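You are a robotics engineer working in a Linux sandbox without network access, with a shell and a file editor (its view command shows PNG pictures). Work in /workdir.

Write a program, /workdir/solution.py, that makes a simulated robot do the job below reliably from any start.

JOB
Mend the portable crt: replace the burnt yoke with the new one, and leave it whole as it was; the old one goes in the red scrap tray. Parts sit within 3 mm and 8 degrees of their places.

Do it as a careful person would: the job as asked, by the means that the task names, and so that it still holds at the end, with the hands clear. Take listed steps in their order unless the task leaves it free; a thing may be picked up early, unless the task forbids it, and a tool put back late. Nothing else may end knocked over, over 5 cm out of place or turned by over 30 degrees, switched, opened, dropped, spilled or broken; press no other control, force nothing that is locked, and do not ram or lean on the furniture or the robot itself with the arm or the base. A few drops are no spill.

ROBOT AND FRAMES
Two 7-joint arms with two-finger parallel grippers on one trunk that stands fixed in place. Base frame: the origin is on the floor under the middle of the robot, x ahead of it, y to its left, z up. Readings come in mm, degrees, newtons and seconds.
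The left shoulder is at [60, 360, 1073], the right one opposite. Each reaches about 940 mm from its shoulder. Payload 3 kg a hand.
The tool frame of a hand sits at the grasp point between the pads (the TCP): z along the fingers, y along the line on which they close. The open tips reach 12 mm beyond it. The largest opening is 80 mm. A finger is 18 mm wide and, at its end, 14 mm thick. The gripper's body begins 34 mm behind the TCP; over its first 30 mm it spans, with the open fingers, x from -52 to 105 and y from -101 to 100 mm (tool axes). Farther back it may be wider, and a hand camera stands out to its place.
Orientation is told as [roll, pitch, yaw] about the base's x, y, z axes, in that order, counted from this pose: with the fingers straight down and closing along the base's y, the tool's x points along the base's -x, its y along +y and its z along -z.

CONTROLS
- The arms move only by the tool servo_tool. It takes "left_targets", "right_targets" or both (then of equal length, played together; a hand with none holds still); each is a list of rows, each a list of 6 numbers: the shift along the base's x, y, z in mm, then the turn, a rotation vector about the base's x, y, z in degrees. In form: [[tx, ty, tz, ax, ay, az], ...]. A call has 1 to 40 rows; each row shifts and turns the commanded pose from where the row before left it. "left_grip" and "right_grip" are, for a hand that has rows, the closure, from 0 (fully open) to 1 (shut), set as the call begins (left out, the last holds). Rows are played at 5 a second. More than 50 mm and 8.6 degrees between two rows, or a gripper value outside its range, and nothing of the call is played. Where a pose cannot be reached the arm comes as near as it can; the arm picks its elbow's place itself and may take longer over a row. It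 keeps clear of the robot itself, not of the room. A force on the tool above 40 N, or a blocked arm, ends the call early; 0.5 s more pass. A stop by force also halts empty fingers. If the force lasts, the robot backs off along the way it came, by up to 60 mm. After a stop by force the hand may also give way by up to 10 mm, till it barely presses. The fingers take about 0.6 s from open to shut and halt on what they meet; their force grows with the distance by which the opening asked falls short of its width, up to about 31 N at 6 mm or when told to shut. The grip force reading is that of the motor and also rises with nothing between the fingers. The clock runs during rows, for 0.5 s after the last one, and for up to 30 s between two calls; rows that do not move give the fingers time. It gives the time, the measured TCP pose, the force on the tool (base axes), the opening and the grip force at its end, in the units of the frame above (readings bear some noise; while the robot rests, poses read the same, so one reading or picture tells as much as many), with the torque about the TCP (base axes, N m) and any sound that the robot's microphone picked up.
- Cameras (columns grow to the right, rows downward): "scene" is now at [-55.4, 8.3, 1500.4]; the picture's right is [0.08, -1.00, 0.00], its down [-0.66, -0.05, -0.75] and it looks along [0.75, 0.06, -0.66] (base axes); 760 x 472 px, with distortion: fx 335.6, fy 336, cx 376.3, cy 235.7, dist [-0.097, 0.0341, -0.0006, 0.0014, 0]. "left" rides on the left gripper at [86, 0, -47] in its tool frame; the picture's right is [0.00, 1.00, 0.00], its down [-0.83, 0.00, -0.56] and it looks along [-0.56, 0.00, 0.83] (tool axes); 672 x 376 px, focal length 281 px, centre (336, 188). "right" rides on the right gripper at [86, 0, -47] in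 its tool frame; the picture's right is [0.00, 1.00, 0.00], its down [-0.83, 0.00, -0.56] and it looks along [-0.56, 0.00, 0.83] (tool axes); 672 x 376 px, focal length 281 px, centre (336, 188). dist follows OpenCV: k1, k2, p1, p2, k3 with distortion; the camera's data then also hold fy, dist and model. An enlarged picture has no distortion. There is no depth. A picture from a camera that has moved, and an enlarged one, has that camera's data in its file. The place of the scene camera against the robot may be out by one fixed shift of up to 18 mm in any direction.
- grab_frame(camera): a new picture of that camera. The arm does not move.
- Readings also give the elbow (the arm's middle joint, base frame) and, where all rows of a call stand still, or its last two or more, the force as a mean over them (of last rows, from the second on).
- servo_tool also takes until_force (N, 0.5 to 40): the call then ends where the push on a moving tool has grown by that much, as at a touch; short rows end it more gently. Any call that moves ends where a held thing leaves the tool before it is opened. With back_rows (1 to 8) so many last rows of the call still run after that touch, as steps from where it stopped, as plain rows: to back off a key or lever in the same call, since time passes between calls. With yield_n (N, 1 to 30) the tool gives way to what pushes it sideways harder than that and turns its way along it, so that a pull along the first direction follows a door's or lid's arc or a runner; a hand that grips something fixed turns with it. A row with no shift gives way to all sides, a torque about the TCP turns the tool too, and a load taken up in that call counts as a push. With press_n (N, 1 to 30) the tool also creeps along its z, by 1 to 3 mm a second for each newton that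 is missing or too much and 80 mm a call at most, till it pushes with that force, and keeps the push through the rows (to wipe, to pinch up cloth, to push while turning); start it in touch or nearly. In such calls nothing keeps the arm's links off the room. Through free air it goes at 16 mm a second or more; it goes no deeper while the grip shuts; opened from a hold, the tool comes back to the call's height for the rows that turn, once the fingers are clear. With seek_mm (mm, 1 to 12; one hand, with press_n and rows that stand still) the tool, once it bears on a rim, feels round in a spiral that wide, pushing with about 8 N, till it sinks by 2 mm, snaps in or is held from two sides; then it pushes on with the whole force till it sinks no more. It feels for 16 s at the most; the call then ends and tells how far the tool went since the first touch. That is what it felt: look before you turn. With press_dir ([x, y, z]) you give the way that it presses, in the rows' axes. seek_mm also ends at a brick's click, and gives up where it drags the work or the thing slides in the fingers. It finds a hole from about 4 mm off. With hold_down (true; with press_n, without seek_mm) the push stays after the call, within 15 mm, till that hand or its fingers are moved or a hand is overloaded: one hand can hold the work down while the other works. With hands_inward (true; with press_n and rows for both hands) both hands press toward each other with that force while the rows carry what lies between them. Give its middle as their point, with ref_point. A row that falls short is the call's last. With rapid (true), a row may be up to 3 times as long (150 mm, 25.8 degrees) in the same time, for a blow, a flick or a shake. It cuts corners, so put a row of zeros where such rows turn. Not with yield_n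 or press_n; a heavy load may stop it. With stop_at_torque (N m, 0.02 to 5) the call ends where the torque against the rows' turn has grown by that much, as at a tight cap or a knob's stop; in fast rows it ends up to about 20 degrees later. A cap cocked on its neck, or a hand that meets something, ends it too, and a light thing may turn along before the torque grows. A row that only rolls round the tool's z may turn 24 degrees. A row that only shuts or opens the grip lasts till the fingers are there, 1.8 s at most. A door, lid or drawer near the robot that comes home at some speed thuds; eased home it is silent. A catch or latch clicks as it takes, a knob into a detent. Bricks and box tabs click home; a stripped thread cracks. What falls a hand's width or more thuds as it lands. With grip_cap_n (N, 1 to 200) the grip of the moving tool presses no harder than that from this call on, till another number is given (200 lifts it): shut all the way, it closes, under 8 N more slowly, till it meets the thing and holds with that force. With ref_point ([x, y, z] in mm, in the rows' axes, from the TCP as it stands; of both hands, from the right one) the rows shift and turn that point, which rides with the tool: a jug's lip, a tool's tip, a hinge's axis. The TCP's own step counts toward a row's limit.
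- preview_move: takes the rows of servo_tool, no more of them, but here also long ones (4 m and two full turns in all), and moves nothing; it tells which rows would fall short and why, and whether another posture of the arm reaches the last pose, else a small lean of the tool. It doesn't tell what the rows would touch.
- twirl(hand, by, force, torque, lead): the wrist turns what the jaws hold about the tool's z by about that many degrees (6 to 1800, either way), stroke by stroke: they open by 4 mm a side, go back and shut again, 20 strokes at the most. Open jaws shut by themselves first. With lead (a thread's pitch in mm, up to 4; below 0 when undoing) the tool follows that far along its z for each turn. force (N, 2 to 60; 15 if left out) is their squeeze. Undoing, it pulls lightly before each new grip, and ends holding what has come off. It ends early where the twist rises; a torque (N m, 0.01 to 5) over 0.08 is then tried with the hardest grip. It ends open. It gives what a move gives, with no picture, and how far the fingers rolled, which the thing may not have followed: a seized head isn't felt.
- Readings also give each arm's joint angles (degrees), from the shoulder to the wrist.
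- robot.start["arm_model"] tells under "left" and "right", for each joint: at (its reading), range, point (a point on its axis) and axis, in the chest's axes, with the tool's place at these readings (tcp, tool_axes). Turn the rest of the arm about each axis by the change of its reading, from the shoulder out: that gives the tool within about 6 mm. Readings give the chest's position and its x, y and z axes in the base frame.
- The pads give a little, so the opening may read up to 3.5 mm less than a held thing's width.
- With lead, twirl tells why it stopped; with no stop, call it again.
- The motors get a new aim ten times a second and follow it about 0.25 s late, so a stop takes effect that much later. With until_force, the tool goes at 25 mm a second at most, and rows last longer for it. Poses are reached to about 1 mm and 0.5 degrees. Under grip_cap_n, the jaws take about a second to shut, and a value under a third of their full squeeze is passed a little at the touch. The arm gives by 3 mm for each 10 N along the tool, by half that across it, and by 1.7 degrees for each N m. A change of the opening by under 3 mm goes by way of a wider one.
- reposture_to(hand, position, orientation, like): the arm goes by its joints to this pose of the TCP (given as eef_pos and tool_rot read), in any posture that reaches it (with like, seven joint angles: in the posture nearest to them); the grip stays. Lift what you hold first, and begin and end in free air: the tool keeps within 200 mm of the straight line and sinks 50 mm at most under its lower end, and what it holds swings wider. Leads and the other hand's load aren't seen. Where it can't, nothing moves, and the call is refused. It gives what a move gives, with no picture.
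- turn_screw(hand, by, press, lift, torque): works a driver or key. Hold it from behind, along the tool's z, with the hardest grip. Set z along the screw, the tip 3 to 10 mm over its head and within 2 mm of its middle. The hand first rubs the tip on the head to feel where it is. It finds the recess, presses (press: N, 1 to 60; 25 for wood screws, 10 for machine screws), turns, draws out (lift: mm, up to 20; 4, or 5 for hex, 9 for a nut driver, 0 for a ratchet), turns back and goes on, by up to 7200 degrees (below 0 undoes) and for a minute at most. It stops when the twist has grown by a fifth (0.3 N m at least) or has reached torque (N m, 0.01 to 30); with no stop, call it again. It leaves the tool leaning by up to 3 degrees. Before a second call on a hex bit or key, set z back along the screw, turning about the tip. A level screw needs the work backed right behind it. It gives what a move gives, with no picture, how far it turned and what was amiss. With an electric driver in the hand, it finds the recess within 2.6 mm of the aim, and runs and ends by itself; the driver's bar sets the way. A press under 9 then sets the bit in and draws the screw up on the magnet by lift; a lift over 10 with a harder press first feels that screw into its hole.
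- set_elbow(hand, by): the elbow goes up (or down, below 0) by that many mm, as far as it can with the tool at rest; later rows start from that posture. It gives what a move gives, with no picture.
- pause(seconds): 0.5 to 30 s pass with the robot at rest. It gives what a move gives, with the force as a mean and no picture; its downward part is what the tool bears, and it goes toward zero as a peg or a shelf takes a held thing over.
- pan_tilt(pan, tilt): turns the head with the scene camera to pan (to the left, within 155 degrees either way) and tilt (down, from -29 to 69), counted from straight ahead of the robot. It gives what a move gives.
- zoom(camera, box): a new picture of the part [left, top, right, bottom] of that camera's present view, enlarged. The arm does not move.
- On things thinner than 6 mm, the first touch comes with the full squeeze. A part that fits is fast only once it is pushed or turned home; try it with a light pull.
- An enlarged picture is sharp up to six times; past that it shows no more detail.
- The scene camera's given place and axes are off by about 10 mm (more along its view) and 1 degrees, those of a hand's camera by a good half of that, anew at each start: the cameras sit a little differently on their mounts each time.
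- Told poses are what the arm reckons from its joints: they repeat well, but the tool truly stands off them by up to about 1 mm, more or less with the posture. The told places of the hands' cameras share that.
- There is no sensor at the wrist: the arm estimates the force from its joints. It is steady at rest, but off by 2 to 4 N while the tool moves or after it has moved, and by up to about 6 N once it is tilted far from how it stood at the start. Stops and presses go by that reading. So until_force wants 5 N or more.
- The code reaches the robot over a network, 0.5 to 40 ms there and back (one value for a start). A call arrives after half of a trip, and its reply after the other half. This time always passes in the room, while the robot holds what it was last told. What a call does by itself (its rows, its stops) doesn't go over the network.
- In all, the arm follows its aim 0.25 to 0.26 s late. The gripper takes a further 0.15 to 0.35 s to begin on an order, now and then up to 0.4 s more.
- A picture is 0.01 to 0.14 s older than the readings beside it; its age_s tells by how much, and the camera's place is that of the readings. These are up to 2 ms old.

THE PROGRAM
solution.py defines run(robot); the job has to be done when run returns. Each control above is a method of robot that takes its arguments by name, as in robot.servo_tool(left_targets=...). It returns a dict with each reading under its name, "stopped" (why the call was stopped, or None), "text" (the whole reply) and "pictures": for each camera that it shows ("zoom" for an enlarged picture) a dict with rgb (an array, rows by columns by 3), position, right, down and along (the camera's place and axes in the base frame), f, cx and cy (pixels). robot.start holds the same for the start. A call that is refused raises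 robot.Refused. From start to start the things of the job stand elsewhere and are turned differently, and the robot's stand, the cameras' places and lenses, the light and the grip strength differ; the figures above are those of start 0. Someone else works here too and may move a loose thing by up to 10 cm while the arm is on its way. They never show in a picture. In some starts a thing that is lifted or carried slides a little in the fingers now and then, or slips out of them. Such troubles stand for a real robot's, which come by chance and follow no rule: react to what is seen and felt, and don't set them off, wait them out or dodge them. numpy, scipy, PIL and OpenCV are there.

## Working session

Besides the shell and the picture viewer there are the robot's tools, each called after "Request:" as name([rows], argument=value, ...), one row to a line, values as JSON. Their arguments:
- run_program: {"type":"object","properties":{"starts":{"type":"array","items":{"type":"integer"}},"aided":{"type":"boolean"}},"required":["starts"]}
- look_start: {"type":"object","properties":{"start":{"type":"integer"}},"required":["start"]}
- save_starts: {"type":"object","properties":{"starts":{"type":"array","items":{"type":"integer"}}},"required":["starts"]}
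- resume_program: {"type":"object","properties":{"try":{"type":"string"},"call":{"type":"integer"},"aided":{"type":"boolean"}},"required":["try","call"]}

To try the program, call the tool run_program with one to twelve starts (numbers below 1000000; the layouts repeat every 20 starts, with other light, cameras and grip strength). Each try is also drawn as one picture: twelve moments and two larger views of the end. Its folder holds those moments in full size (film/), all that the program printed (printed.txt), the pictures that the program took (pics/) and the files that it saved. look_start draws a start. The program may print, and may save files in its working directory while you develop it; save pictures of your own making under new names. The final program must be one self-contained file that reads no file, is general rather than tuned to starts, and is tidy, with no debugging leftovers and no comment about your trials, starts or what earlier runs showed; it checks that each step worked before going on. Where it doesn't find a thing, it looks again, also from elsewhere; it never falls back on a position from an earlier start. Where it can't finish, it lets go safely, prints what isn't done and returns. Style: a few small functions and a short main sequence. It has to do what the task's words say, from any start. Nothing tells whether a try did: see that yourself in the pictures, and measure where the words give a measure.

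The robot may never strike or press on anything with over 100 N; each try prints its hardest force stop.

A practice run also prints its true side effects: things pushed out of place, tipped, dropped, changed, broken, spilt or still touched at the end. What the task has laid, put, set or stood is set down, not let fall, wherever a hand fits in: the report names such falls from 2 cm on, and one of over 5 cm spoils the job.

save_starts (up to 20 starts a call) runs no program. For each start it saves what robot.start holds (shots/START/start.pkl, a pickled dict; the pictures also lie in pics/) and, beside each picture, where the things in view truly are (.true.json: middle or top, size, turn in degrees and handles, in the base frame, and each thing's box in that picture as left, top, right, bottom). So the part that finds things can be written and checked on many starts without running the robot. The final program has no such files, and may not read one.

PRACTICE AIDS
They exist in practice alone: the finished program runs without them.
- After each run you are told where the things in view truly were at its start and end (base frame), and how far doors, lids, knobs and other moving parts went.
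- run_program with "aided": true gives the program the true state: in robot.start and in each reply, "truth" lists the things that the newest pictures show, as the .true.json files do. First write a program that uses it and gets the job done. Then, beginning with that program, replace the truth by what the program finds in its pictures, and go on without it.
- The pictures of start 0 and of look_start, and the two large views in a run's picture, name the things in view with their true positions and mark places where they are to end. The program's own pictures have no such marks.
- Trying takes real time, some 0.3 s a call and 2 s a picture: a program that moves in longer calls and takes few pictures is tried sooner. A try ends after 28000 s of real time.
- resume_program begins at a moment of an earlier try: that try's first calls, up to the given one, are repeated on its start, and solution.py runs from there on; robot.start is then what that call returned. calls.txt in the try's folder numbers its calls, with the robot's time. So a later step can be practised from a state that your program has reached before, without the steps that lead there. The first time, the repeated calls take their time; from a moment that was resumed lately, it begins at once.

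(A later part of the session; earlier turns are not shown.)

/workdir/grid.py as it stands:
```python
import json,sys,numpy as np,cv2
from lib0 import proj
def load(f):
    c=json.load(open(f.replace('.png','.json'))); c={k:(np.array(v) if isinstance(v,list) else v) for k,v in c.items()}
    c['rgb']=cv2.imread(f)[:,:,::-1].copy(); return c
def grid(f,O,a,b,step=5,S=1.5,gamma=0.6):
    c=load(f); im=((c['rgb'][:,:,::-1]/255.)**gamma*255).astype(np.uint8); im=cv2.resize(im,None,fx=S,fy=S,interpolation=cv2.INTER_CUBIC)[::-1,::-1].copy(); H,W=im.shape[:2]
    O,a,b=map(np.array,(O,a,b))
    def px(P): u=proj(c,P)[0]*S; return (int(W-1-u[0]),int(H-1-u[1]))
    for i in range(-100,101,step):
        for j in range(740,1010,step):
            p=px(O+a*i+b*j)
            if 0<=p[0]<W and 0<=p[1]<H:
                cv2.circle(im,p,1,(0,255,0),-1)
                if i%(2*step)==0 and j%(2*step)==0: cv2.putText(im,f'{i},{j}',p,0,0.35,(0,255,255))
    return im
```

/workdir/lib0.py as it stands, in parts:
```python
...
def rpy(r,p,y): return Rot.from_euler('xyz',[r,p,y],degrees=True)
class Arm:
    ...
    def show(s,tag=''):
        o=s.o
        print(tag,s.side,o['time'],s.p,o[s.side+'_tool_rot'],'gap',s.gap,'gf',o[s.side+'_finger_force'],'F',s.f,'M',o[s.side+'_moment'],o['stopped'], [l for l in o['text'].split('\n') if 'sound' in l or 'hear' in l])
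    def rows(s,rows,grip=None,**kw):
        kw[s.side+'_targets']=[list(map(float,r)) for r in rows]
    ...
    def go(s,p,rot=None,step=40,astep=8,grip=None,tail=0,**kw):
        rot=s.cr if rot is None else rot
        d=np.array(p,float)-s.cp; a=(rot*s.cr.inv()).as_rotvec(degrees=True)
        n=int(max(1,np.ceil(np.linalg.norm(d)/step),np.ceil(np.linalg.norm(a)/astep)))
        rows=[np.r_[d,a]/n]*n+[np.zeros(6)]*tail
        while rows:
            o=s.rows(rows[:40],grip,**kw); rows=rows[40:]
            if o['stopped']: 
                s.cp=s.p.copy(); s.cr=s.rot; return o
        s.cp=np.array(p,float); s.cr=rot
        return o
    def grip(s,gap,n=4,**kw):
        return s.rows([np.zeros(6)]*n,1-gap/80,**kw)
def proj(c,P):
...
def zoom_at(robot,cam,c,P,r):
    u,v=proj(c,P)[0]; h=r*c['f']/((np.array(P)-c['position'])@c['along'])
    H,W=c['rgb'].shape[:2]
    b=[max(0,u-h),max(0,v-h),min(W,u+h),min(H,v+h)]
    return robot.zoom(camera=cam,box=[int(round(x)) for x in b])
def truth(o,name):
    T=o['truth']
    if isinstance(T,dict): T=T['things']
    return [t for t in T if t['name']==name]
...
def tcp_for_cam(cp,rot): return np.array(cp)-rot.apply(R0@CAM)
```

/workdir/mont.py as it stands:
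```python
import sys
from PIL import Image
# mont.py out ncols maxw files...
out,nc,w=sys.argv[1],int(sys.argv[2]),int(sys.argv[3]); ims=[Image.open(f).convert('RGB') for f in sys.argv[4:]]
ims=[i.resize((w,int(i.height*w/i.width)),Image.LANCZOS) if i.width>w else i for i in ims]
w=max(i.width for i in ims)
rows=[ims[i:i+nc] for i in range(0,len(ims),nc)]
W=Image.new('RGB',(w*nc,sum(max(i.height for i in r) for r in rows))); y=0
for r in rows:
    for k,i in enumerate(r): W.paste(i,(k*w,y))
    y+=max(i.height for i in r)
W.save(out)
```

Request:
run_program(starts=[1], aided=true)

```text
start 1: the program ran to its end; ended at 17 s after 11 calls; force stops 0; side effects: none; picture: runs/004_start1/film.png
truly, at the start (base frame, mm): new yoke middle [506.0, 246.0, 771.0], turned -8.0 degrees; yoke wedge middle [557.0, -106.0, 853.0], turned -120.0 degrees; yoke wedge middle [655.0, -50.0, 853.0], turned 0.0 degrees; yoke wedge middle [557.0, 6.0, 853.0], turned 120.0 degrees; yellow magnet ring middle [586.0, -50.0, 927.0], turned -90.0 degrees; purple magnet ring middle [586.0, -50.0, 937.0], turned -90.0 degrees; white magnet ring middle [586.0, -50.0, 947.0], turned -90.0 degrees; neck clamp middle [590.0, -56.0, 917.0], turned -90.0 degrees; socket board middle [590.0, -50.0, 979.0], turned -90.0 degrees; burnt yoke middle [590.0, -50.0, 884.0], turned -90.0 degrees; scrap top [605.0, -322.0, 744.0], turned -96.0 degrees; yoke board middle [599.0, 244.0, 743.0], turned -89.0 degrees; tube leaflet middle [890.0, 321.0, 873.0], turned -90.0 degrees
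truly, at the end (base frame, mm): new yoke middle [506.0, 246.0, 771.0], turned -8.0 degrees; yoke wedge middle [557.0, -106.0, 853.0], turned -120.0 degrees; yoke wedge middle [655.0, -50.0, 853.0], turned 0.0 degrees; yoke wedge middle [557.0, 6.0, 853.0], turned 120.0 degrees; yellow magnet ring middle [586.0, -50.0, 927.0], turned -90.0 degrees; purple magnet ring middle [586.0, -50.0, 937.0], turned -90.0 degrees; white magnet ring middle [586.0, -50.0, 947.0], turned -90.0 degrees; neck clamp middle [590.0, -56.0, 917.0], turned -90.0 degrees; socket board middle [590.0, -50.0, 979.0], turned -90.0 degrees; burnt yoke middle [590.0, -50.0, 884.0], turned -90.0 degrees; scrap top [605.0, -322.0, 744.0], turned -96.0 degrees; portable tube middle [590.0, -50.0, 862.0], turned -90.0 degrees; red scrap tray middle [605.0, -322.0, 756.0], turned -96.0 degrees; tube mat middle [590.0, -50.0, 744.0], turned -90.0 degrees
6.0, 771.0], 'size': [106.0, 106.0, 54.0], 'yaw': -8.0, 'tilt': 5, 'foot_top_z': [739.0, 804.0]}, {'name': 'yoke wedge', 'centre': [557.0, -106.0, 853.0], 'size': [37.0, 14.0, 22.0], 'yaw': -120.0, 'tilt': 18, 'foot_top_z': [837.0, 869.0]}, {'name': 'yoke wedge', 'centre': [655.0, -50.0, 853.0], 'size': [37.0, 14.0, 22.0], 'yaw': 0.0, 'tilt': 18, 'foot_top_z': [837.0, 869.0]}, {'name': 'yoke wedge', 'centre': [557.0, 6.0, 853.0], 'size': [37.0, 14.0, 22.0], 'yaw': 120.0, 'tilt': 18, 'foot_top_z': [837.0, 869.0]}, {'name': 'yellow magnet ring', 'centre': [586.0, -50.0, 927.0], 'size': [42.0, 50.0, 10.0], 'yaw': -90.0, 'tilt': 0, 'foot_top_z': [922.0, 932.0]}, {'name': 'purple magnet ring', 'centre': [586.0, -50.0, 937.0], 'size': [42.0, 50.0, 10.0], 'yaw': -90.0, 'tilt': 0, 'foot_top_z': [932.0, 942.0]}, {'name': 'white magnet ring', 'centre': [586.0, -50.0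, 947.0], 'size': [42.0, 50.0, 10.0], 'yaw': -90.0, 'tilt': 0, 'foot_top_z': [942.0, 952.0]}, {'name': 'neck clamp', 'centre': [590.0, -56.0, 917.0], 'size': [44.0, 33.0, 10.0], 'yaw': -90.0, 'tilt': 0, 'foot_top_z': [912.0, 922.0]}, {'name': 'socket board', 'centre': [590.0, -50.0, 979.0], 'size': [54.0, 54.0, 29.0], 'yaw': -90.0, 'tilt': 0, 'foot_top_z': [964.0, 993.0]}, {'name': 'burnt yoke', 'centre': [590.0, -50.0, 884.0], 'size': [106.0, 106.0, 54.0], 'yaw': -90.0, 'tilt': 0, 'foot_top_z': [857.0, 912.0]}, {'name': 'scrap', 'top': [605.0, -322.0, 744.0], 'size': [164.0, 154.0], 'yaw': -96.0}, {'name': 'portable tube', 'centre': [590.0, -50.0, 862.0], 'size': [243.0, 192.0, 229.0], 'yaw': -90.0, 'tilt': 0, 'foot_top_z': [748.0, 977.0]}, {'name': 'tube mat', 'centre': [590.0, -50.0, 744.0], 'size': [270.0, 220.0, 8.0], 'yaw': -90.0, 'tilt': 0, 'foot_top_z': [740.0, 748.0]}], 'pictures': {}}
time: 16.7
left_eef_pos: [479.5, 163.1, 1234.8]
left_tool_rot: [-0.1, -55.9, -89.8]
left_wrist_force: [-2.8, -2.6, 0.7]
left_moment: [0.36, -0.06, 0.23]
left_finger_gap: 80.0
left_finger_force: 0.0
left_joint angles: [24.4, -25.9, -14.8, 132.0, 52.4, 70.1, -97.1]
left_elbow: [8.1, 407.0, 1391.9]
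right_eef_pos: [550.0, -200.2, 1099.9]
right_tool_rot: [-0.3, 45.0, 180.0]
right_wrist_force: [-1.7, 0.7, 0.6]
right_moment: [-0.19, -0.08, -0.08]
right_finger_gap: 42.0
right_finger_force: 0.0
right_joint angles: [42.4, -20.3, -26.8, 145.8, -69.4, 19.5, -106.0]
right_elbow: [54.9, -414.9, 1394.9]
chest position: [0.1, 0.2, 1073.0]
chest axes: [[1.0, 0.0, 0.0], [0.0, 1.0, 0.0], [0.0, 0.0, 1.0]]
head pan, tilt: [-5.0, 46.9]
```

```bash
cd /workdir; cut -c1-420 runs/004_start1/printed.txt | head -30; P=runs/004_start1/pics; ls $P | grep png | tr '\n' ' '
python3 -c "
from grid import *
import glob
fs=sorted(glob.glob('runs/004_start1/pics/*zoom.png'))
a=[grid(f,[500,-150,1150-800],[1,0,0],[0,0,1],step=10,S=2.2) for f in fs]
cv2.imwrite('tmp/b.png',np.hstack([x[:,250:1250] for x in a]))
"
```

```text
 right 1.9 [ 499.9 -149.5 1149.6] [-0.2, 0.0, 0.0] gap 80.0 gf 0.1 F [-0.3 -0.8  0.5] M [0.12, 0.0, -0.24] None []
 left 5.3 [ 479.2  163.3 1235.1] [0.1, -55.9, -90.0] gap 80.0 gf 0.1 F [-0.6 -3.1  0.1] M [0.21, 0.06, -0.02] None []
time: 5.3
left_eef_pos: [479.2, 163.3, 1235.1]
left_tool_rot: [0.1, -55.9, -90.0]
left_wrist_force: [-0.6, -3.1, 0.1]
left_moment: [0.21, 0.06, -0.02]
left_finger_gap: 80.0
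left_finger_force: 0.1
left_joint angles: [24.4, -26.0, -14.8, 132.0, 52.4, 70.1, -97.2]
left_elbow: [8.1, 407.0, 1391.9]
right
 right 7.0 [ 499.9 -149.7 1149.7] [0.0, 0.0, 0.0] gap 42.0 gf 0.0 F [-0.5 -0.2  0.2] M [-0.04, -0.04, -0.13] None []
 right 10.0 [ 500.  -149.5 1149.8] [0.2, 0.1, 90.4] gap 42.0 gf 0.1 F [-1.2  0.1  0.7] M [-0.02, -0.16, -0.04] None []
 right 12.9 [ 499.9 -150.  1149.7] [0.1, 0.0, -0.2] gap 42.0 gf 0.1 F [-0.6 -0.6  0.6] M [-0.03, -0.12, -0.17] None []
every row is in reach
{'stopped': None, 'text': 'right hand would fall short: row 1, 2, 3 (row 1: joint 2, 7 at its end (1 is at the shoulder); short by 1.0 mm and 32.0 degrees; another posture of the arm reaches the last pose)', 'right hand would fall short': 'row 1, 2, 3 (row 1: joint 2, 7 at its end (1 is at the shoulder); short by 1.0 mm and 32.0 degrees; another posture of the arm reaches the last pose)', 'truth': [{'name': 'new yoke
time: 16.7
left_eef_pos: [479.5, 163.1, 1234.8]
left_tool_rot: [-0.1, -55.9, -89.8]
left_wrist_force: [-2.8, -2.6, 0.7]
left_moment: [0.36, -0.06, 0.23]
left_finger_gap: 80.0
left_finger_force: 0.0
left_joint angles: [24.4, -25.9, -14.8, 132.0, 52.4, 70.1, -97.1]
left_elbow: [8.1, 407.0, 1391.9]
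right_eef_pos: [550.0, -200.2, 1099.9]
right_tool_rot: [-0.3, 45.0, 180.0]
right_wrist_force: [-1.7, 0.7, 0.6]
right_moment: [-0.19, -0.08, -0.08]
000_left.png 000_right.png 000_scene.png 005_left.png 006_zoom.png 008_zoom.png 
```

View /workdir/tmp/b.png

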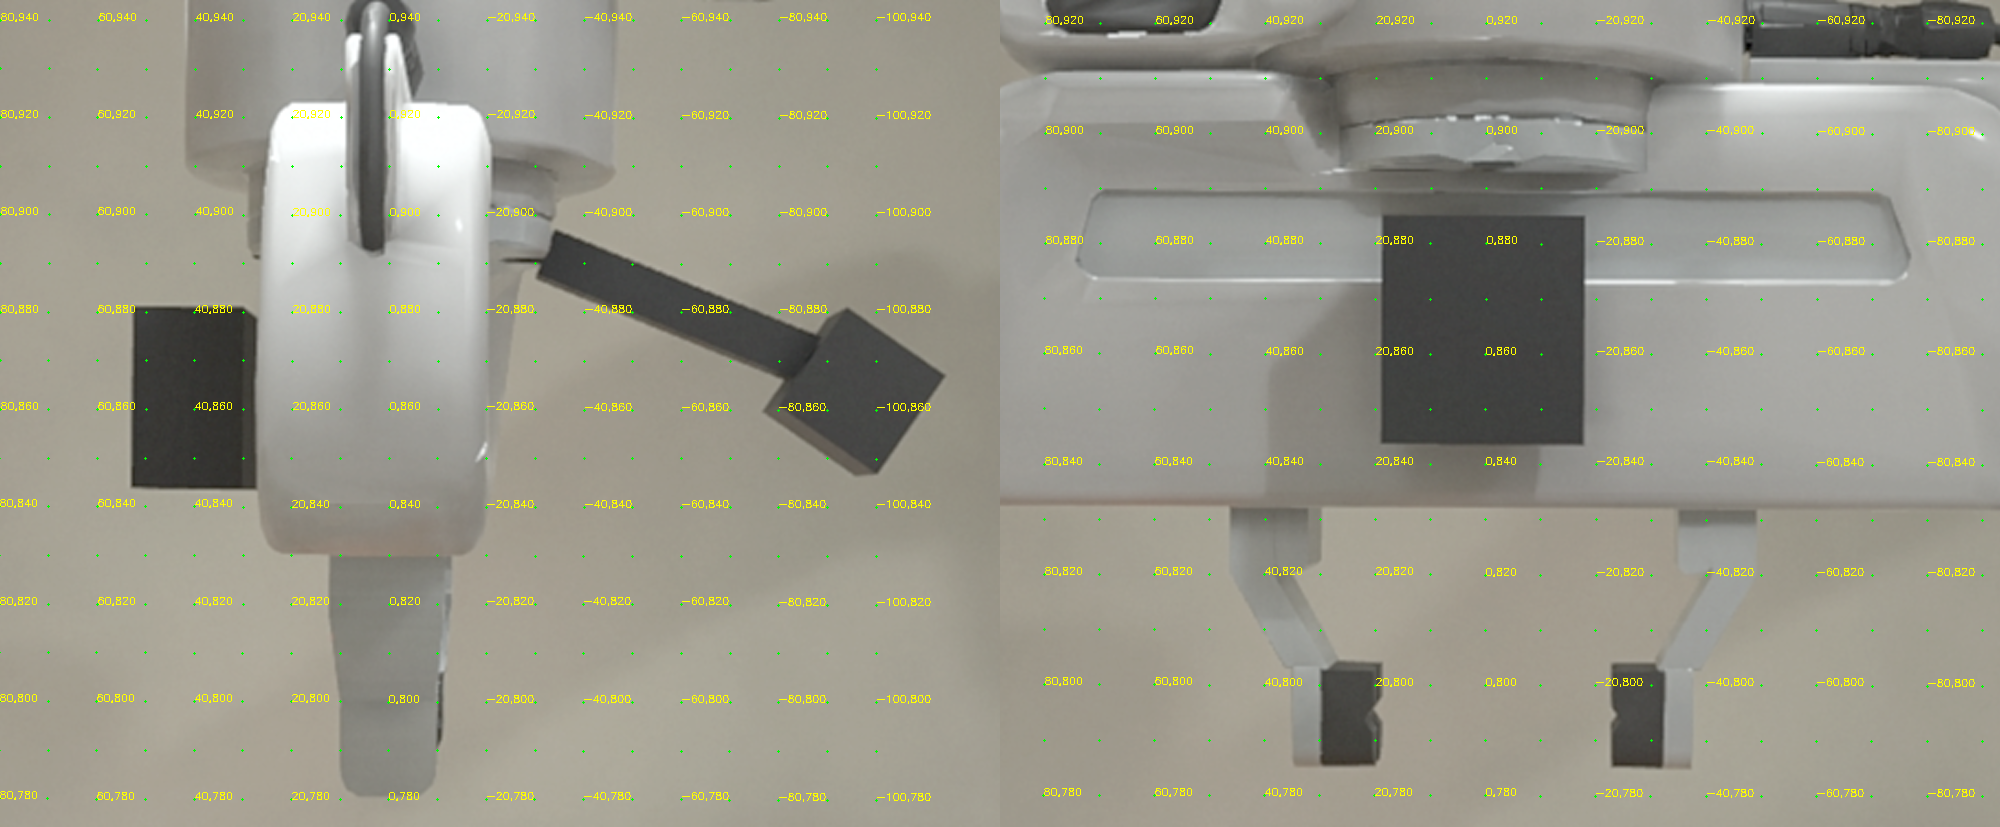

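```bash
cd /workdir; python3 - <<'EOF'
s=open('lib0.py').read()
s=s.replace("""        s.cp=np.array(p,float); s.cr=rot
        return o""","""        s.cp=np.array(p,float); s.cr=rot
        if np.linalg.norm(s.cp-s.p)>12 or (rot*s.rot.inv()).magnitude()>.06:
            print('SHORT',p,extra(o)); s.show(); s.cp=s.p.copy(); s.cr=s.rot
        return o""")
s=s.replace("[l for l in o['text'].split('\\n') if 'sound' in l or 'hear' in l])","extra(o))")
s+='''
def extra(o):
    return [l for l in o['text'].split('\\n') if not l.startswith(('time','left_','right_','chest','head pan','left joints allow','right joints allow'))]
def tr(o,name): return [(t['centre'],t['yaw'],t['tilt']) for t in truth(o,name)]
'''
open('lib0.py','w').write(s)
EOF
cat lib0.py > solution.py; cat >> solution.py <<'EOF'
def run(robot):
    L=Arm(robot,'left'); R=Arm(robot,'right')
    C=np.array(truth(robot.start,'burnt yoke')[0]['centre']); C[2]=0
    def pull(name,d,n,step=1.5):
        for i in range(n):
            o=R.go(R.cp+np.array(d)*step); R.show('  pull %s'%R.cp.round(1)); print('     ',tr(o,name))
    R.go(C+[-140,-220,900]); R.go(C+[-140,-220,760]); 
    pull('x',[0,0,-1],7,2)
    R.go(C+[-140,-220,1050]); R.go(C+[0,0,1050],grip=.4); R.go(C+[0,0,996]); R.grip(0); R.show('board')
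    pull('socket board',[0,0,1],7)
    R.go(C+[0,0,1040]); R.go(C+[-100,-480,1040]); R.go(C+[-100,-480,996-224+5]); R.go(C+[-100,-480,996-224],step=2); R.show('down'); o=R.grip(50); print(tr(o,'socket board'))
    R.go(C+[-100,-480,1040])
    R.go(C+[0,0,1040],grip=.25); robot.grab_frame(camera='right'); R.go(C+[0,0,954]); R.grip(0); R.show('white'); robot.grab_frame(camera='right')
    pull('white magnet ring',[0,0,1],7)
    R.go(C+[0,0,1020],step=10); robot.grab_frame(camera='right'); R.go(C+[-140,-400,1020]); R.go(C+[-140,-400,954-202+5]); R.go(C+[-140,-400,954-202],step=2); R.show('down'); o=R.grip(60); print(tr(o,'white magnet ring'))
    R.go(C+[-140,-400,1040])
EOF
```

```text
(no output)
```

Request:
run_program(starts=[1], aided=true)

```text
start 1: the program ran to its end; ended at 58 s after 45 calls; force stops 0; side effects: none; picture: runs/005_start1/film.png
truly, at the start (base frame, mm): new yoke middle [506.0, 246.0, 771.0], turned -8.0 degrees; yoke wedge middle [557.0, -106.0, 853.0], turned -120.0 degrees; yoke wedge middle [655.0, -50.0, 853.0], turned 0.0 degrees; yoke wedge middle [557.0, 6.0, 853.0], turned 120.0 degrees; yellow magnet ring middle [586.0, -50.0, 927.0], turned -90.0 degrees; purple magnet ring middle [586.0, -50.0, 937.0], turned -90.0 degrees; white magnet ring middle [586.0, -50.0, 947.0], turned -90.0 degrees; neck clamp middle [590.0, -56.0, 917.0], turned -90.0 degrees; socket board middle [590.0, -50.0, 979.0], turned -90.0 degrees; burnt yoke middle [590.0, -50.0, 884.0], turned -90.0 degrees; scrap top [605.0, -322.0, 744.0], turned -96.0 degrees; yoke board middle [599.0, 244.0, 743.0], turned -89.0 degrees; tube leaflet middle [890.0, 321.0, 873.0], turned -90.0 degrees
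truly, at the end (base frame, mm): new yoke middle [506.0, 246.0, 771.0], turned -8.0 degrees; yoke wedge middle [557.0, -106.0, 853.0], turned -120.0 degrees; yoke wedge middle [655.0, -50.0, 853.0], turned 0.0 degrees; yoke wedge middle [557.0, 7.0, 853.0], turned 120.0 degrees; yellow magnet ring middle [586.0, -50.0, 927.0], turned -90.0 degrees; purple magnet ring middle [586.0, -50.0, 937.0], turned -90.0 degrees; white magnet ring middle [447.0, -450.0, 745.0], turned -90.0 degrees; neck clamp middle [590.0, -55.0, 917.0], turned -90.0 degrees; socket board middle [491.0, -529.0, 754.0], turned -90.0 degrees; burnt yoke middle [590.0, -50.0, 884.0], turned -90.0 degrees; scrap top [605.0, -322.0, 744.0], turned -96.0 degrees; red scrap tray middle [605.0, -322.0, 756.0], turned -96.0 degrees; yoke board middle [599.0, 244.0, 743.0], turned -89.0 degrees; tube leaflet middle [890.0, 321.0, 873.0], turned -90.0 degrees
], -90.0, 0)]
  pull [ 590.  -50. 1002.] right 21.8 [ 589.6  -50.2 1001.4] [-0.1, 0.0, 0.0] gap 25.1 gf 34.9 F [ 0.  -0.4 -0.1] M [-0.07, -0.11, -0.21] None []
      [([590.0, -50.0, 984.0], -90.0, 0)]
  pull [ 590.   -50.  1003.5] right 22.5 [ 589.8  -50.1 1002.4] [-0.1, 0.0, 0.0] gap 25.1 gf 34.9 F [-0.3 -0.5  0.4] M [-0.03, 0.02, -0.17] None []
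      [([590.0, -50.0, 985.0], -90.0, 0)]
  pull [ 590.  -50. 1005.] right 23.3 [ 589.6  -50.2 1005. ] [-0.1, 0.0, 0.0] gap 25.1 gf 35.1 F [-0.2 -0.4  0.4] M [-0.06, -0.05, -0.12] None []
      [([590.0, -50.0, 987.0], -90.0, 0)]
  pull [ 590.   -50.  1006.5] right 24.0 [ 589.5  -50.4 1005.4] [-0.1, 0.0, 0.0] gap 25.1 gf 34.4 F [-0.4 -0.3  0.5] M [0.02, -0.03, 0.01] None []
      [([590.0, -50.0, 988.0], -90.0, 0)]
down right 31.0 [ 489.5 -529.4  772. ] [0.0, 0.0, 0.0] gap 25.1 gf 35.2 F [-0.7  0.4  2.2] M [-0.18, -0.01, -0.18] None []
[([491.0, -529.0, 754.0], -90.0, 0)]
white right 42.1 [589.8 -50.2 953.1] [-0.1, -0.1, 0.0] gap 41.0 gf 34.8 F [-1.  -0.6 -0.1] M [-0.06, -0.21, -0.05] None []
  pull [590.  -50.  955.5] right 42.9 [589.6 -50.4 954.4] [-0.1, -0.1, 0.0] gap 41.0 gf 35.5 F [-0.7 -0.2 -0.8] M [0.04, -0.11, -0.15] None []
      [([586.0, -50.0, 949.0], -90.0, 0)]
  pull [590. -50. 957.] right 43.6 [589.6 -50.3 956.1] [-0.1, -0.1, 0.0] gap 41.0 gf 35.1 F [-0.8 -0.3 -0.7] M [-0.06, -0.12, -0.1] None []
      [([586.0, -50.0, 950.0], -90.0, 0)]
  pull [590.  -50.  958.5] right 44.3 [589.6 -50.3 957.3] [-0.1, -0.1, 0.0] gap 41.0 gf 35.0 F [-0.6 -0.4 -0.6] M [-0.03, -0.13, -0.05] None []
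      [([586.0, -50.0, 952.0], -90.0, 0)]
  pull [590. -50. 960.] right 45.0 [589.5 -50.4 959.7] [-0.1, -0.1, 0.0] gap 41.0 gf 34.9 F [-0.9 -0.3 -0.3] M [0.03, -0.04, -0.17] None []
      [([586.0, -50.0, 954.0], -90.0, 0)]
  pull [590.  -50.  961.5] right 45.7 [589.7 -50.3 960.6] [-0.1, -0.1, 0.0] gap 41.0 gf 35.5 F [-1.1  0.5 -0.1] M [-0.03, -0.08, -0.23] None []
      [([586.0, -50.0, 955.0], -90.0, 0)]
  pull [590. -50. 963.] right 46.5 [589.7 -49.7 962.1] [-0.1, -0.1, 0.0] gap 41.0 gf 35.1 F [-1.3 -0.1  0.5] M [-0.01, -0.19, -0.2] None []
      [([586.0, -49.0, 956.0], -90.0, 0)]
  pull [590.  -50.  964.5] right 47.2 [589.6 -49.8 963.8] [-0.1, -0.1, 0.0] gap 41.0 gf 35.4 F [-0.8 -0.1  0.1] M [-0.1, -0.21, -0.17] None []
      [([586.0, -49.0, 958.0], -90.0, 0)]
down right 54.7 [ 449.6 -450.4  752.1] [0.0, 0.0, 0.0] gap 41.0 gf 35.0 F [-2.9  1.2  4. ] M [-0.05, -0.31, -0.04] None []
[([447.0, -450.0, 745.0], -90.0, 0)]
```

```bash
cd /workdir; cat runs/005_start1/printed.txt | head -28
```

```text
  pull [ 450. -270.  758.] right 4.6 [ 449.7 -269.9  757.8] [0.0, 0.1, 0.0] gap 80.0 gf 0.0 F [-0.8 -0.6  0. ] M [0.04, -0.11, -0.14] None []
      []
  pull [ 450. -270.  756.] right 5.3 [ 449.5 -269.9  755.6] [0.0, 0.0, 0.1] gap 80.0 gf 0.2 F [-0.3 -0.6  1. ] M [0.05, -0.07, -0.12] None []
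      []
  pull [ 450. -270.  754.] right 6.0 [ 449.6 -269.9  753.6] [0.0, 0.0, 0.1] gap 80.0 gf 0.0 F [-1.  -0.3  1.1] M [0.09, -0.13, -0.13] None []
      []
  pull [ 450. -270.  752.] right 6.7 [ 449.2 -269.9  752.2] [-0.1, 0.0, 0.0] gap 80.0 gf 0.1 F [-0.5  0.   0.8] M [0.01, -0.04, -0.07] None []
      []
  pull [ 450. -270.  750.] right 7.4 [ 449.4 -269.7  752. ] [0.0, 0.0, 0.0] gap 79.8 gf 0.1 F [-1.   0.6  5.6] M [-0.13, -0.03, -0.18] None []
      []
  pull [ 450. -270.  748.] right 8.2 [ 449.9 -269.3  751.8] [0.0, 0.0, 0.1] gap 79.7 gf 0.1 F [-7.9  0.8 26.7] M [-1.01, 0.33, -0.41] None []
      []
  pull [ 450. -270.  746.] right 8.9 [ 450.3 -268.8  751.8] [0.0, 0.0, 0.0] gap 79.6 gf 0.1 F [-3.   1.4 15.1] M [-0.45, -0.01, -0.27] None []
      []
board right 17.4 [589.5 -50.4 995.9] [-0.1, 0.0, 0.0] gap 25.1 gf 35.6 F [-1.6 -1.9  0.5] M [-0.12, -0.11, -0.03] None []
  pull [590.  -50.  997.5] right 18.2 [589.5 -50.4 995.9] [0.0, 0.0, 0.0] gap 25.1 gf 34.8 F [-0.4  0.8 -2.4] M [-0.14, -0.1, -0.07] None []
      [([590.0, -50.0, 979.0], -90.0, 0)]
  pull [590. -50. 999.] right 18.9 [589.5 -50.3 995.9] [-0.1, 0.0, 0.0] gap 25.1 gf 35.2 F [-1.  -1.6 -4.5] M [-0.15, -0.18, -0.01] None []
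      [([590.0, -50.0, 979.0], -90.0, 0)]
  pull [ 590.   -50.  1000.5] right 20.4 [589.6 -50.1 998.3] [-0.1, 0.0, 0.0] gap 25.1 gf 34.4 F [0.5 0.2 0.5] M [-0.09, -0.08, -0.19] None ['heard: pop']
      [([590.0, -50.0, 981.0], -90.0, 0)]
  pull [ 590.  -50. 1002.] right 21.8 [ 589.6  -50.2 1001.4] [-0.1, 0.0, 0.0] gap 25.1 gf 34.9 F [ 0.  -0.4 -0.1] M [-0.07, -0.11, -0.21] None []
      [([590.0, -50.0, 984.0], -90.0, 0)]
  pull [ 590.   -50.  1003.5] right 22.5 [ 589.8  -50.1 1002.4] [-0.1, 0.0, 0.0] gap 25.1 gf 34.9 F [-0.3 -0.5  0.4] M [-0.03, 0.02, -0.17] None []
      [([590.0, -50.0, 985.0], -90.0, 0)]
  pull [ 590.  -50. 1005.] right 23.3 [ 589.6  -50.2 1005. ] [-0.1, 0.0, 0.0] gap 25.1 gf 35.1 F [-0.2 -0.4  0.4] M [-0.06, -0.05, -0.12] None []
      [([590.0, -50.0, 987.0], -90.0, 0)]
  pull [ 590.   -50.  1006.5] right 24.0 [ 589.5  -50.4 1005.4] [-0.1, 0.0, 0.0] gap 25.1 gf 34.4 F [-0.4 -0.3  0.5] M [0.02, -0.03, 0.01] None []
```

```bash
cd /workdir; cat lib0.py > solution.py; cat >> solution.py <<'EOF'
def run(robot):
    L=Arm(robot,'left'); R=Arm(robot,'right')
    C=np.array([590,-50,0.])
    def pull(name,d,n,step=1.5):
        for i in range(n):
            o=R.go(R.cp+np.array(d)*step); R.show('  pull %s %s'%(R.cp.round(1),tr(o,name)))
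    def spy(z=945,r=45): 
        zoom_at(robot,'left',c,C+[0,0,z],r); robot.grab_frame(camera='right')
    r=rpy(0,-45,-90); L.go(tcp_for_cam(C+[0,330,1000],r),r); L.show(); c=robot.grab_frame(camera='left')['pictures']['left']
    R.go(C+[0,0,1040],grip=.25); R.go(C+[0,0,945]); R.grip(0); R.show('purple')
    R.go(C+[0,0,1020],step=10); R.go(C+[-140,-300,1020]); R.go(C+[-140,-300,757]); R.go(C+[-140,-300,753],step=2); R.show('down'); o=R.grip(60); print(tr(o,'purple magnet ring'))
    R.go(C+[-140,-300,1040])
    def tp(P,yaw,z,ahead=2.9): return np.array([P[0]+ahead*np.cos(np.radians(yaw)),P[1]+ahead*np.sin(np.radians(yaw)),z+14.7])
    R.go(C+[0,-200,1040],rpy(0,0,95)); R.go(C+[0,-100,1040],rpy(0,0,190)); 
    for name,yaw,z,park,pz in [('yellow magnet ring',190,923,[40,-560,0],741),('neck clamp',232,913,[150,-560,0],741)]:
        o=R.go(tp(C,yaw,1020),rpy(0,48,yaw),grip=.2); print(o['right_joint angles'])
        R.go(tp(C,yaw,z+5),step=15); R.show('near'); R.go(tp(C,yaw,z),step=3);  R.show('at'); o=R.grip(0); R.show(name); print(o['right_joint angles']); spy()
        pull(name,[0,0,1],6)
        R.go(tp(C,yaw,985),step=10); spy(970,30); R.go(tp(C,yaw,1020)); o=R.go(tp(C+park,180,1020),rpy(0,48,180)); print(tr(o,name))
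        R.go(tp(C+park,180,pz+5)); R.go(tp(C+park,180,pz),step=2); R.show('down'); o=R.grip(60); print(tr(o,name),o['right_joint angles']); R.go(R.cp+[0,0,280])
    # wedge
    for az in (0,):
        u=np.array([np.cos(np.radians(az)),np.sin(np.radians(az)),0])
        R.go(C+u*69+[0,0,1030],rpy(0,0,90)); R.go(C+u*69+[0,0,1030],rpy(0,0,az),grip=.5)
        R.go(C+u*69+[0,0,858],step=15); R.show('at'); R.grip(0); R.show('wedge'); spy(900,80)
        pull('yoke wedge',u*.951+[0,0,-.309],8)
        o=R.grip(40); print(tr(o,'yoke wedge')); R.go(R.cp+[0,0,180]); o=robot.pause(seconds=30); print(tr(o,'yoke wedge'))
        zoom_at(robot,'left',c,C+[70,0,855],30)
EOF
```

```text
(no output)
```

Request:
resume_program(try="005_start1", call=45, aided=true)

```text
start 1: the program ran to its end; ended at 198 s after 73 calls; force stops 1, the hardest at 44 N; side effects: pressed on wallx+ with the arm or base; picture: runs/006_start1/film.png
truly, at the start (base frame, mm): new yoke middle [506.0, 246.0, 771.0], turned -8.0 degrees; yoke wedge middle [557.0, -106.0, 853.0], turned -120.0 degrees; yoke wedge middle [655.0, -50.0, 853.0], turned 0.0 degrees; yoke wedge middle [557.0, 6.0, 853.0], turned 120.0 degrees; yellow magnet ring middle [586.0, -50.0, 927.0], turned -90.0 degrees; purple magnet ring middle [586.0, -50.0, 937.0], turned -90.0 degrees; white magnet ring middle [586.0, -50.0, 947.0], turned -90.0 degrees; neck clamp middle [590.0, -56.0, 917.0], turned -90.0 degrees; socket board middle [590.0, -50.0, 979.0], turned -90.0 degrees; burnt yoke middle [590.0, -50.0, 884.0], turned -90.0 degrees; scrap top [605.0, -322.0, 744.0], turned -96.0 degrees; yoke board middle [599.0, 244.0, 743.0], turned -89.0 degrees; tube leaflet middle [890.0, 321.0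, 873.0], turned -90.0 degrees
truly, at the end (base frame, mm): new yoke middle [506.0, 246.0, 771.0], turned -8.0 degrees; yoke wedge middle [558.0, -106.0, 853.0], turned -121.0 degrees; yoke wedge middle [657.0, -50.0, 853.0], turned 0.0 degrees; yoke wedge middle [558.0, 8.0, 853.0], turned 120.0 degrees; yellow magnet ring middle [617.0, -546.0, 745.0], turned -99.0 degrees; purple magnet ring middle [446.0, -350.0, 745.0], turned -90.0 degrees; white magnet ring middle [447.0, -450.0, 745.0], turned -90.0 degrees; neck clamp middle [737.0, -592.0, 745.0], turned -180.0 degrees; socket board middle [491.0, -529.0, 754.0], turned -90.0 degrees; burnt yoke middle [591.0, -49.0, 884.0], turned -90.0 degrees; scrap top [605.0, -322.0, 744.0], turned -96.0 degrees; yoke board middle [599.0, 244.0, 743.0], turned -89.0 degrees; portable tube middle [591.0, -49.0, 862.0], turned -90.0 degrees; tube mat middle [590.0, -50.0, 744.0], turned -90.0 degrees; tube leaflet middle [890.0, 321.0, 873.0], turned -90.0 degrees; red scrap tray middle [605.0, -322.0, 756.0], turned -96.0 degrees
0, 18), ([558.0, 7.0, 853.0], 120.0, 18)] right 158.9 [659.3 -47.8 904.1] [1.2, 1.3, 1.1] gap 0.0 gf 27.8 F [-7.7 -0.7  4.5] M [-0.02, -0.29, -0.05] None ['hardest press of base, trunk or arm so far: 93 N', 'stops so far: 7, the hardest at 44 N']
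  pull [662.5 -48.2 901.8] [([558.0, -106.0, 854.0], -120.0, 17), ([656.0, -50.0, 853.0], 0.0, 18), ([558.0, 7.0, 853.0], 120.0, 17)] right 159.7 [660.3 -47.4 904.1] [1.3, 1.3, 1.1] gap 0.0 gf 27.6 F [-10.   -2.9   6.5] M [0.16, -0.23, -0.04] None ['hardest press of base, trunk or arm so far: 93 N', 'stops so far: 7, the hardest at 44 N']
  pull [663.9 -48.2 901.3] [([559.0, -106.0, 854.0], -120.0, 17), ([657.0, -50.0, 853.0], 0.0, 18), ([559.0, 7.0, 854.0], 120.0, 17)] right 160.4 [661.5 -47.6 904.2] [1.1, 1.4, 1.0] gap 0.0 gf 26.7 F [-10.5  -4.1   9.6] M [0.23, 0.04, 0.05] None ['hardest press of base, trunk or arm so far: 93 N', 'stops so far: 7, the hardest at 44 N']
  pull [665.3 -48.2 900.9] [([560.0, -106.0, 855.0], -120.0, 17), ([658.0, -50.0, 853.0], 0.0, 19), ([560.0, 7.0, 855.0], 120.0, 17)] right 161.1 [663.3 -47.3 904.6] [1.1, 1.5, 1.1] gap 0.0 gf 27.3 F [-10.6  -3.6   9.4] M [0.15, 0.07, 0.08] None ['hardest press of base, trunk or arm so far: 93 N', 'stops so far: 7, the hardest at 44 N']
  pull [666.8 -48.2 900.4] [([560.0, -106.0, 855.0], -120.0, 17), ([658.0, -50.0, 853.0], 0.0, 19), ([561.0, 7.0, 855.0], 120.0, 17)] right 161.8 [664.5 -47.6 904.9] [1.1, 1.5, 1.0] gap 0.0 gf 27.1 F [-10.8  -2.4  10.1] M [0.14, 0.02, -0.01] None ['hardest press of base, trunk or arm so far: 93 N', 'stops so far: 7, the hardest at 44 N']
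  pull [668.2 -48.2 900. ] [([561.0, -106.0, 856.0], -121.0, 17), ([659.0, -50.0, 853.0], 0.0, 19), ([562.0, 7.0, 856.0], 120.0, 17)] right 162.5 [666.2 -47.7 905.1] [1.0, 1.6, 1.0] gap 0.0 gf 27.3 F [-10.8  -2.   11.2] M [0.03, 0.02, -0.13] None ['hardest press of base, trunk or arm so far: 93 N', 'stops so far: 7, the hardest at 44 N']
  pull [669.6 -48.2 899.5] [([562.0, -106.0, 856.0], -121.0, 17), ([660.0, -50.0, 853.0], 0.0, 20), ([562.0, 7.0, 856.0], 120.0, 17)] right 163.3 [666.7 -47.7 905.3] [1.0, 1.7, 0.9] gap 0.0 gf 27.3 F [-10.7  -1.5  12.2] M [0.06, 0.15, -0.04] None ['hardest press of base, trunk or arm so far: 93 N', 'stops so far: 7, the hardest at 44 N']
[([560.0, -106.0, 854.0], -121.0, 17), ([658.0, -50.0, 853.0], 0.0, 18), ([560.0, 8.0, 854.0], 120.0, 17)]
[([558.0, -106.0, 853.0], -121.0, 18), ([657.0, -50.0, 853.0], 0.0, 18), ([558.0, 8.0, 853.0], 120.0, 18)]
```

```bash
cd /workdir; D=$(ls -d runs/* | tail -1); sed 's/ M \[[^]]*\]//; s/\.0\b//g' $D/printed.txt | head -32; python3 mont.py tmp/a.png 3 672 $(ls $D/pics/*.png | tail -11)
```

```text
 left 61.4 [ 590.3  185.7 1028.1] [0.4, -45.2, -90.7] gap 80 gf 0.1 F [-2.4 -2.1  0. ] None []
purple right 67 [590.7 -50.3 944.6] [-0.1, -0.1, 0] gap 41 gf 34.6 F [-1.4 -0.5 -0.1] None []
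down right 74.3 [ 450.6 -350.1  752.4] [0, 0, 0] gap 41 gf 34.9 F [-0.5 -0.5  0.2] None []
[([446, -350, 745], -90, 0)]
[21.2, 4.6, 5.2, 127.9, -89.2, 12.2, -80.2]
near right 87.8 [587.5 -51.  943. ] [-0.1, 48.3, -169.8] gap 64 gf 0 F [-2.4  0.6  0.8] None []
at right 88.8 [587.3 -51.2 937.7] [-0.1, 48.2, -169.8] gap 64 gf 0.1 F [-1.5  1.1  1.2] None []
yellow magnet ring right 90.5 [587.7 -50.9 937.8] [0, 48.2, -169.7] gap 40.2 gf 34.8 F [-1.3  1.4  1.4] None []
[21.2, 15.8, 6.5, 123.9, -115.9, 15.5, -52.9]
  pull [587.1 -50.5 939.2] [([586, -50, 928], -90, 0)] right 91.3 [587.9 -50.9 938.9] [0, 48.2, -169.7] gap 40.2 gf 34.5 F [-1.   1.4  0.8] None []
  pull [587.1 -50.5 940.7] [([586, -50, 930], -90, 0)] right 92 [588.  -51.1 940.5] [0, 48.2, -169.7] gap 40.2 gf 34.9 F [-1.2  1.4  0.6] None []
  pull [587.1 -50.5 942.2] [([586, -50, 931], -90, 0)] right 92.7 [587.9 -51.  942.1] [0, 48.2, -169.7] gap 40.2 gf 34.9 F [-0.9  1.5  0.5] None []
  pull [587.1 -50.5 943.7] [([586, -50, 933], -90, 0)] right 93.4 [588.3 -51.  943.6] [0, 48.2, -169.7] gap 40.2 gf 34.5 F [-0.8  1.6  0.4] None []
  pull [587.1 -50.5 945.2] [([586, -50, 935], -90, 0)] right 94.1 [588.4 -51.2 945.1] [0, 48.2, -169.7] gap 40.2 gf 34.9 F [-1.3  1.8  0.1] None []
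  pull [587.1 -50.5 946.7] [([586, -50, 936], -90, 0)] right 94.8 [588.2 -51.  946.2] [0, 48.2, -169.7] gap 40.2 gf 34.9 F [-1.3  1.4  0.5] None []
[([622, -551, 1024], -99, 0)]
down right 114.6 [ 618.8 -546.2  984.2] [2.2, 47.9, -176.8] gap 40.1 gf 34.3 F [-1.4  0.9  0.1] stopped in row 8 (right hand): the arm was blocked (forearm on something outside); the commanded pose is now the measured one ['the right forearm leant on something, up to 92 N', 'hardest press of base, trunk or arm so far: 93 N', 'stops so far: 3', 'stopped in row 8 (right hand): the arm was blocked (forearm on something outside); the commanded pose is now the measured one']
[([617, -546, 745], -99, 0)] [-97.3, 38.6, 69.2, 127.1, -110.6, 3.6, -118.7]
[-50.1, 30.9, 72, 131.6, -62.8, -1.5, -160.1]
near right 123.5 [588.5 -53.3 932. ] [0, 48, -128] gap 64.1 gf 0 F [0.4 0.9 0.9] None ['hardest press of base, trunk or arm so far: 93 N', 'stops so far: 3']
at right 124.4 [587.8 -52.7 927.1] [0, 48, -128] gap 64.1 gf 0.2 F [0.  0.7 1.1] None ['hardest press of base, trunk or arm so far: 93 N', 'stops so far: 3']
neck clamp right 126.1 [587.9 -53.  927. ] [0.2, 48, -128.1] gap 31.6 gf 34.4 F [-1.9  1.4  1.2] None ['hardest press of base, trunk or arm so far: 93 N', 'stops so far: 3']
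[-7.6, 27.4, 26.1, 133, -46, -23.8, -170.6]
  pull [588.2 -52.3 929.2] [([590, -55, 917], -90, 0)] right 126.9 [587.9 -53.  927. ] [0.2, 47.9, -128.1] gap 31.6 gf 34.7 F [-2.9  1.6 -2.8] None ['hardest press of base, trunk or arm so far: 93 N', 'stops so far: 3']
  pull [588.2 -52.3 930.7] [([590, -55, 921], -90, 0)] right 127.6 [588.2 -52.8 930.4] [0.1, 47.9, -128] gap 31.6 gf 35.1 F [-1.4  1.8  0.5] None ['heard: pop', 'hardest press of base, trunk or arm so far: 93 N', 'stops so far: 3']
  pull [588.2 -52.3 932.2] [([590, -55, 921], -90, 0)] right 128.3 [588.2 -53.1 931.3] [0, 47.9, -128.1] gap 31.6 gf 34.5 F [-1.5  1.7  1.3] None ['hardest press of base, trunk or arm so far: 93 N', 'stops so far: 3']
  pull [588.2 -52.3 933.7] [([590, -56, 923], -90, 0)] right 129 [588.2 -53.2 933.3] [0, 47.9, -128.1] gap 31.6 gf 34.4 F [-1.   1.2  1. ] None ['hardest press of base, trunk or arm so far: 93 N', 'stops so far: 3']
  pull [588.2 -52.3 935.2] [([590, -55, 924], -90, 0)] right 129.8 [588.1 -53.  934.4] [0, 47.9, -128.1] gap 31.6 gf 34.3 F [-1.3  2.1  1.5] None ['hardest press of base, trunk or arm so far: 93 N', 'stops so far: 3']
  pull [588.2 -52.3 936.7] [([590, -55, 926], -90, 0)] right 130.5 [588.1 -53.  935.9] [0.1, 47.9, -128.1] gap 31.6 gf 34.6 F [-0.9  2.   1.9] None ['hardest press of base, trunk or arm so far: 93 N', 'stops so far: 3']
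[([728, -584, 1024], -139, 0)]
down right 142.4 [ 729.6 -588.3  994.2] [0.8, 47.9, -176.5] gap 31.6 gf 34.7 F [-1.4  1.2  0.4] stopped in row 17 (right hand): the arm was blocked (forearm on something outside); the commanded pose is now the measured one ['the right forearm leant on something, up to 61 N', 'hardest press of base, trunk or arm so far: 93 N', 'stops so far: 6', 'stopped in row 17 (right hand): the arm was blocked (forearm on something outside); the commanded pose is now the measured one']
[([737, -592, 745], -180, 0)] [-74.1, 41, 52.4, 112.7, -58.6, 0.8, -165.8]
```

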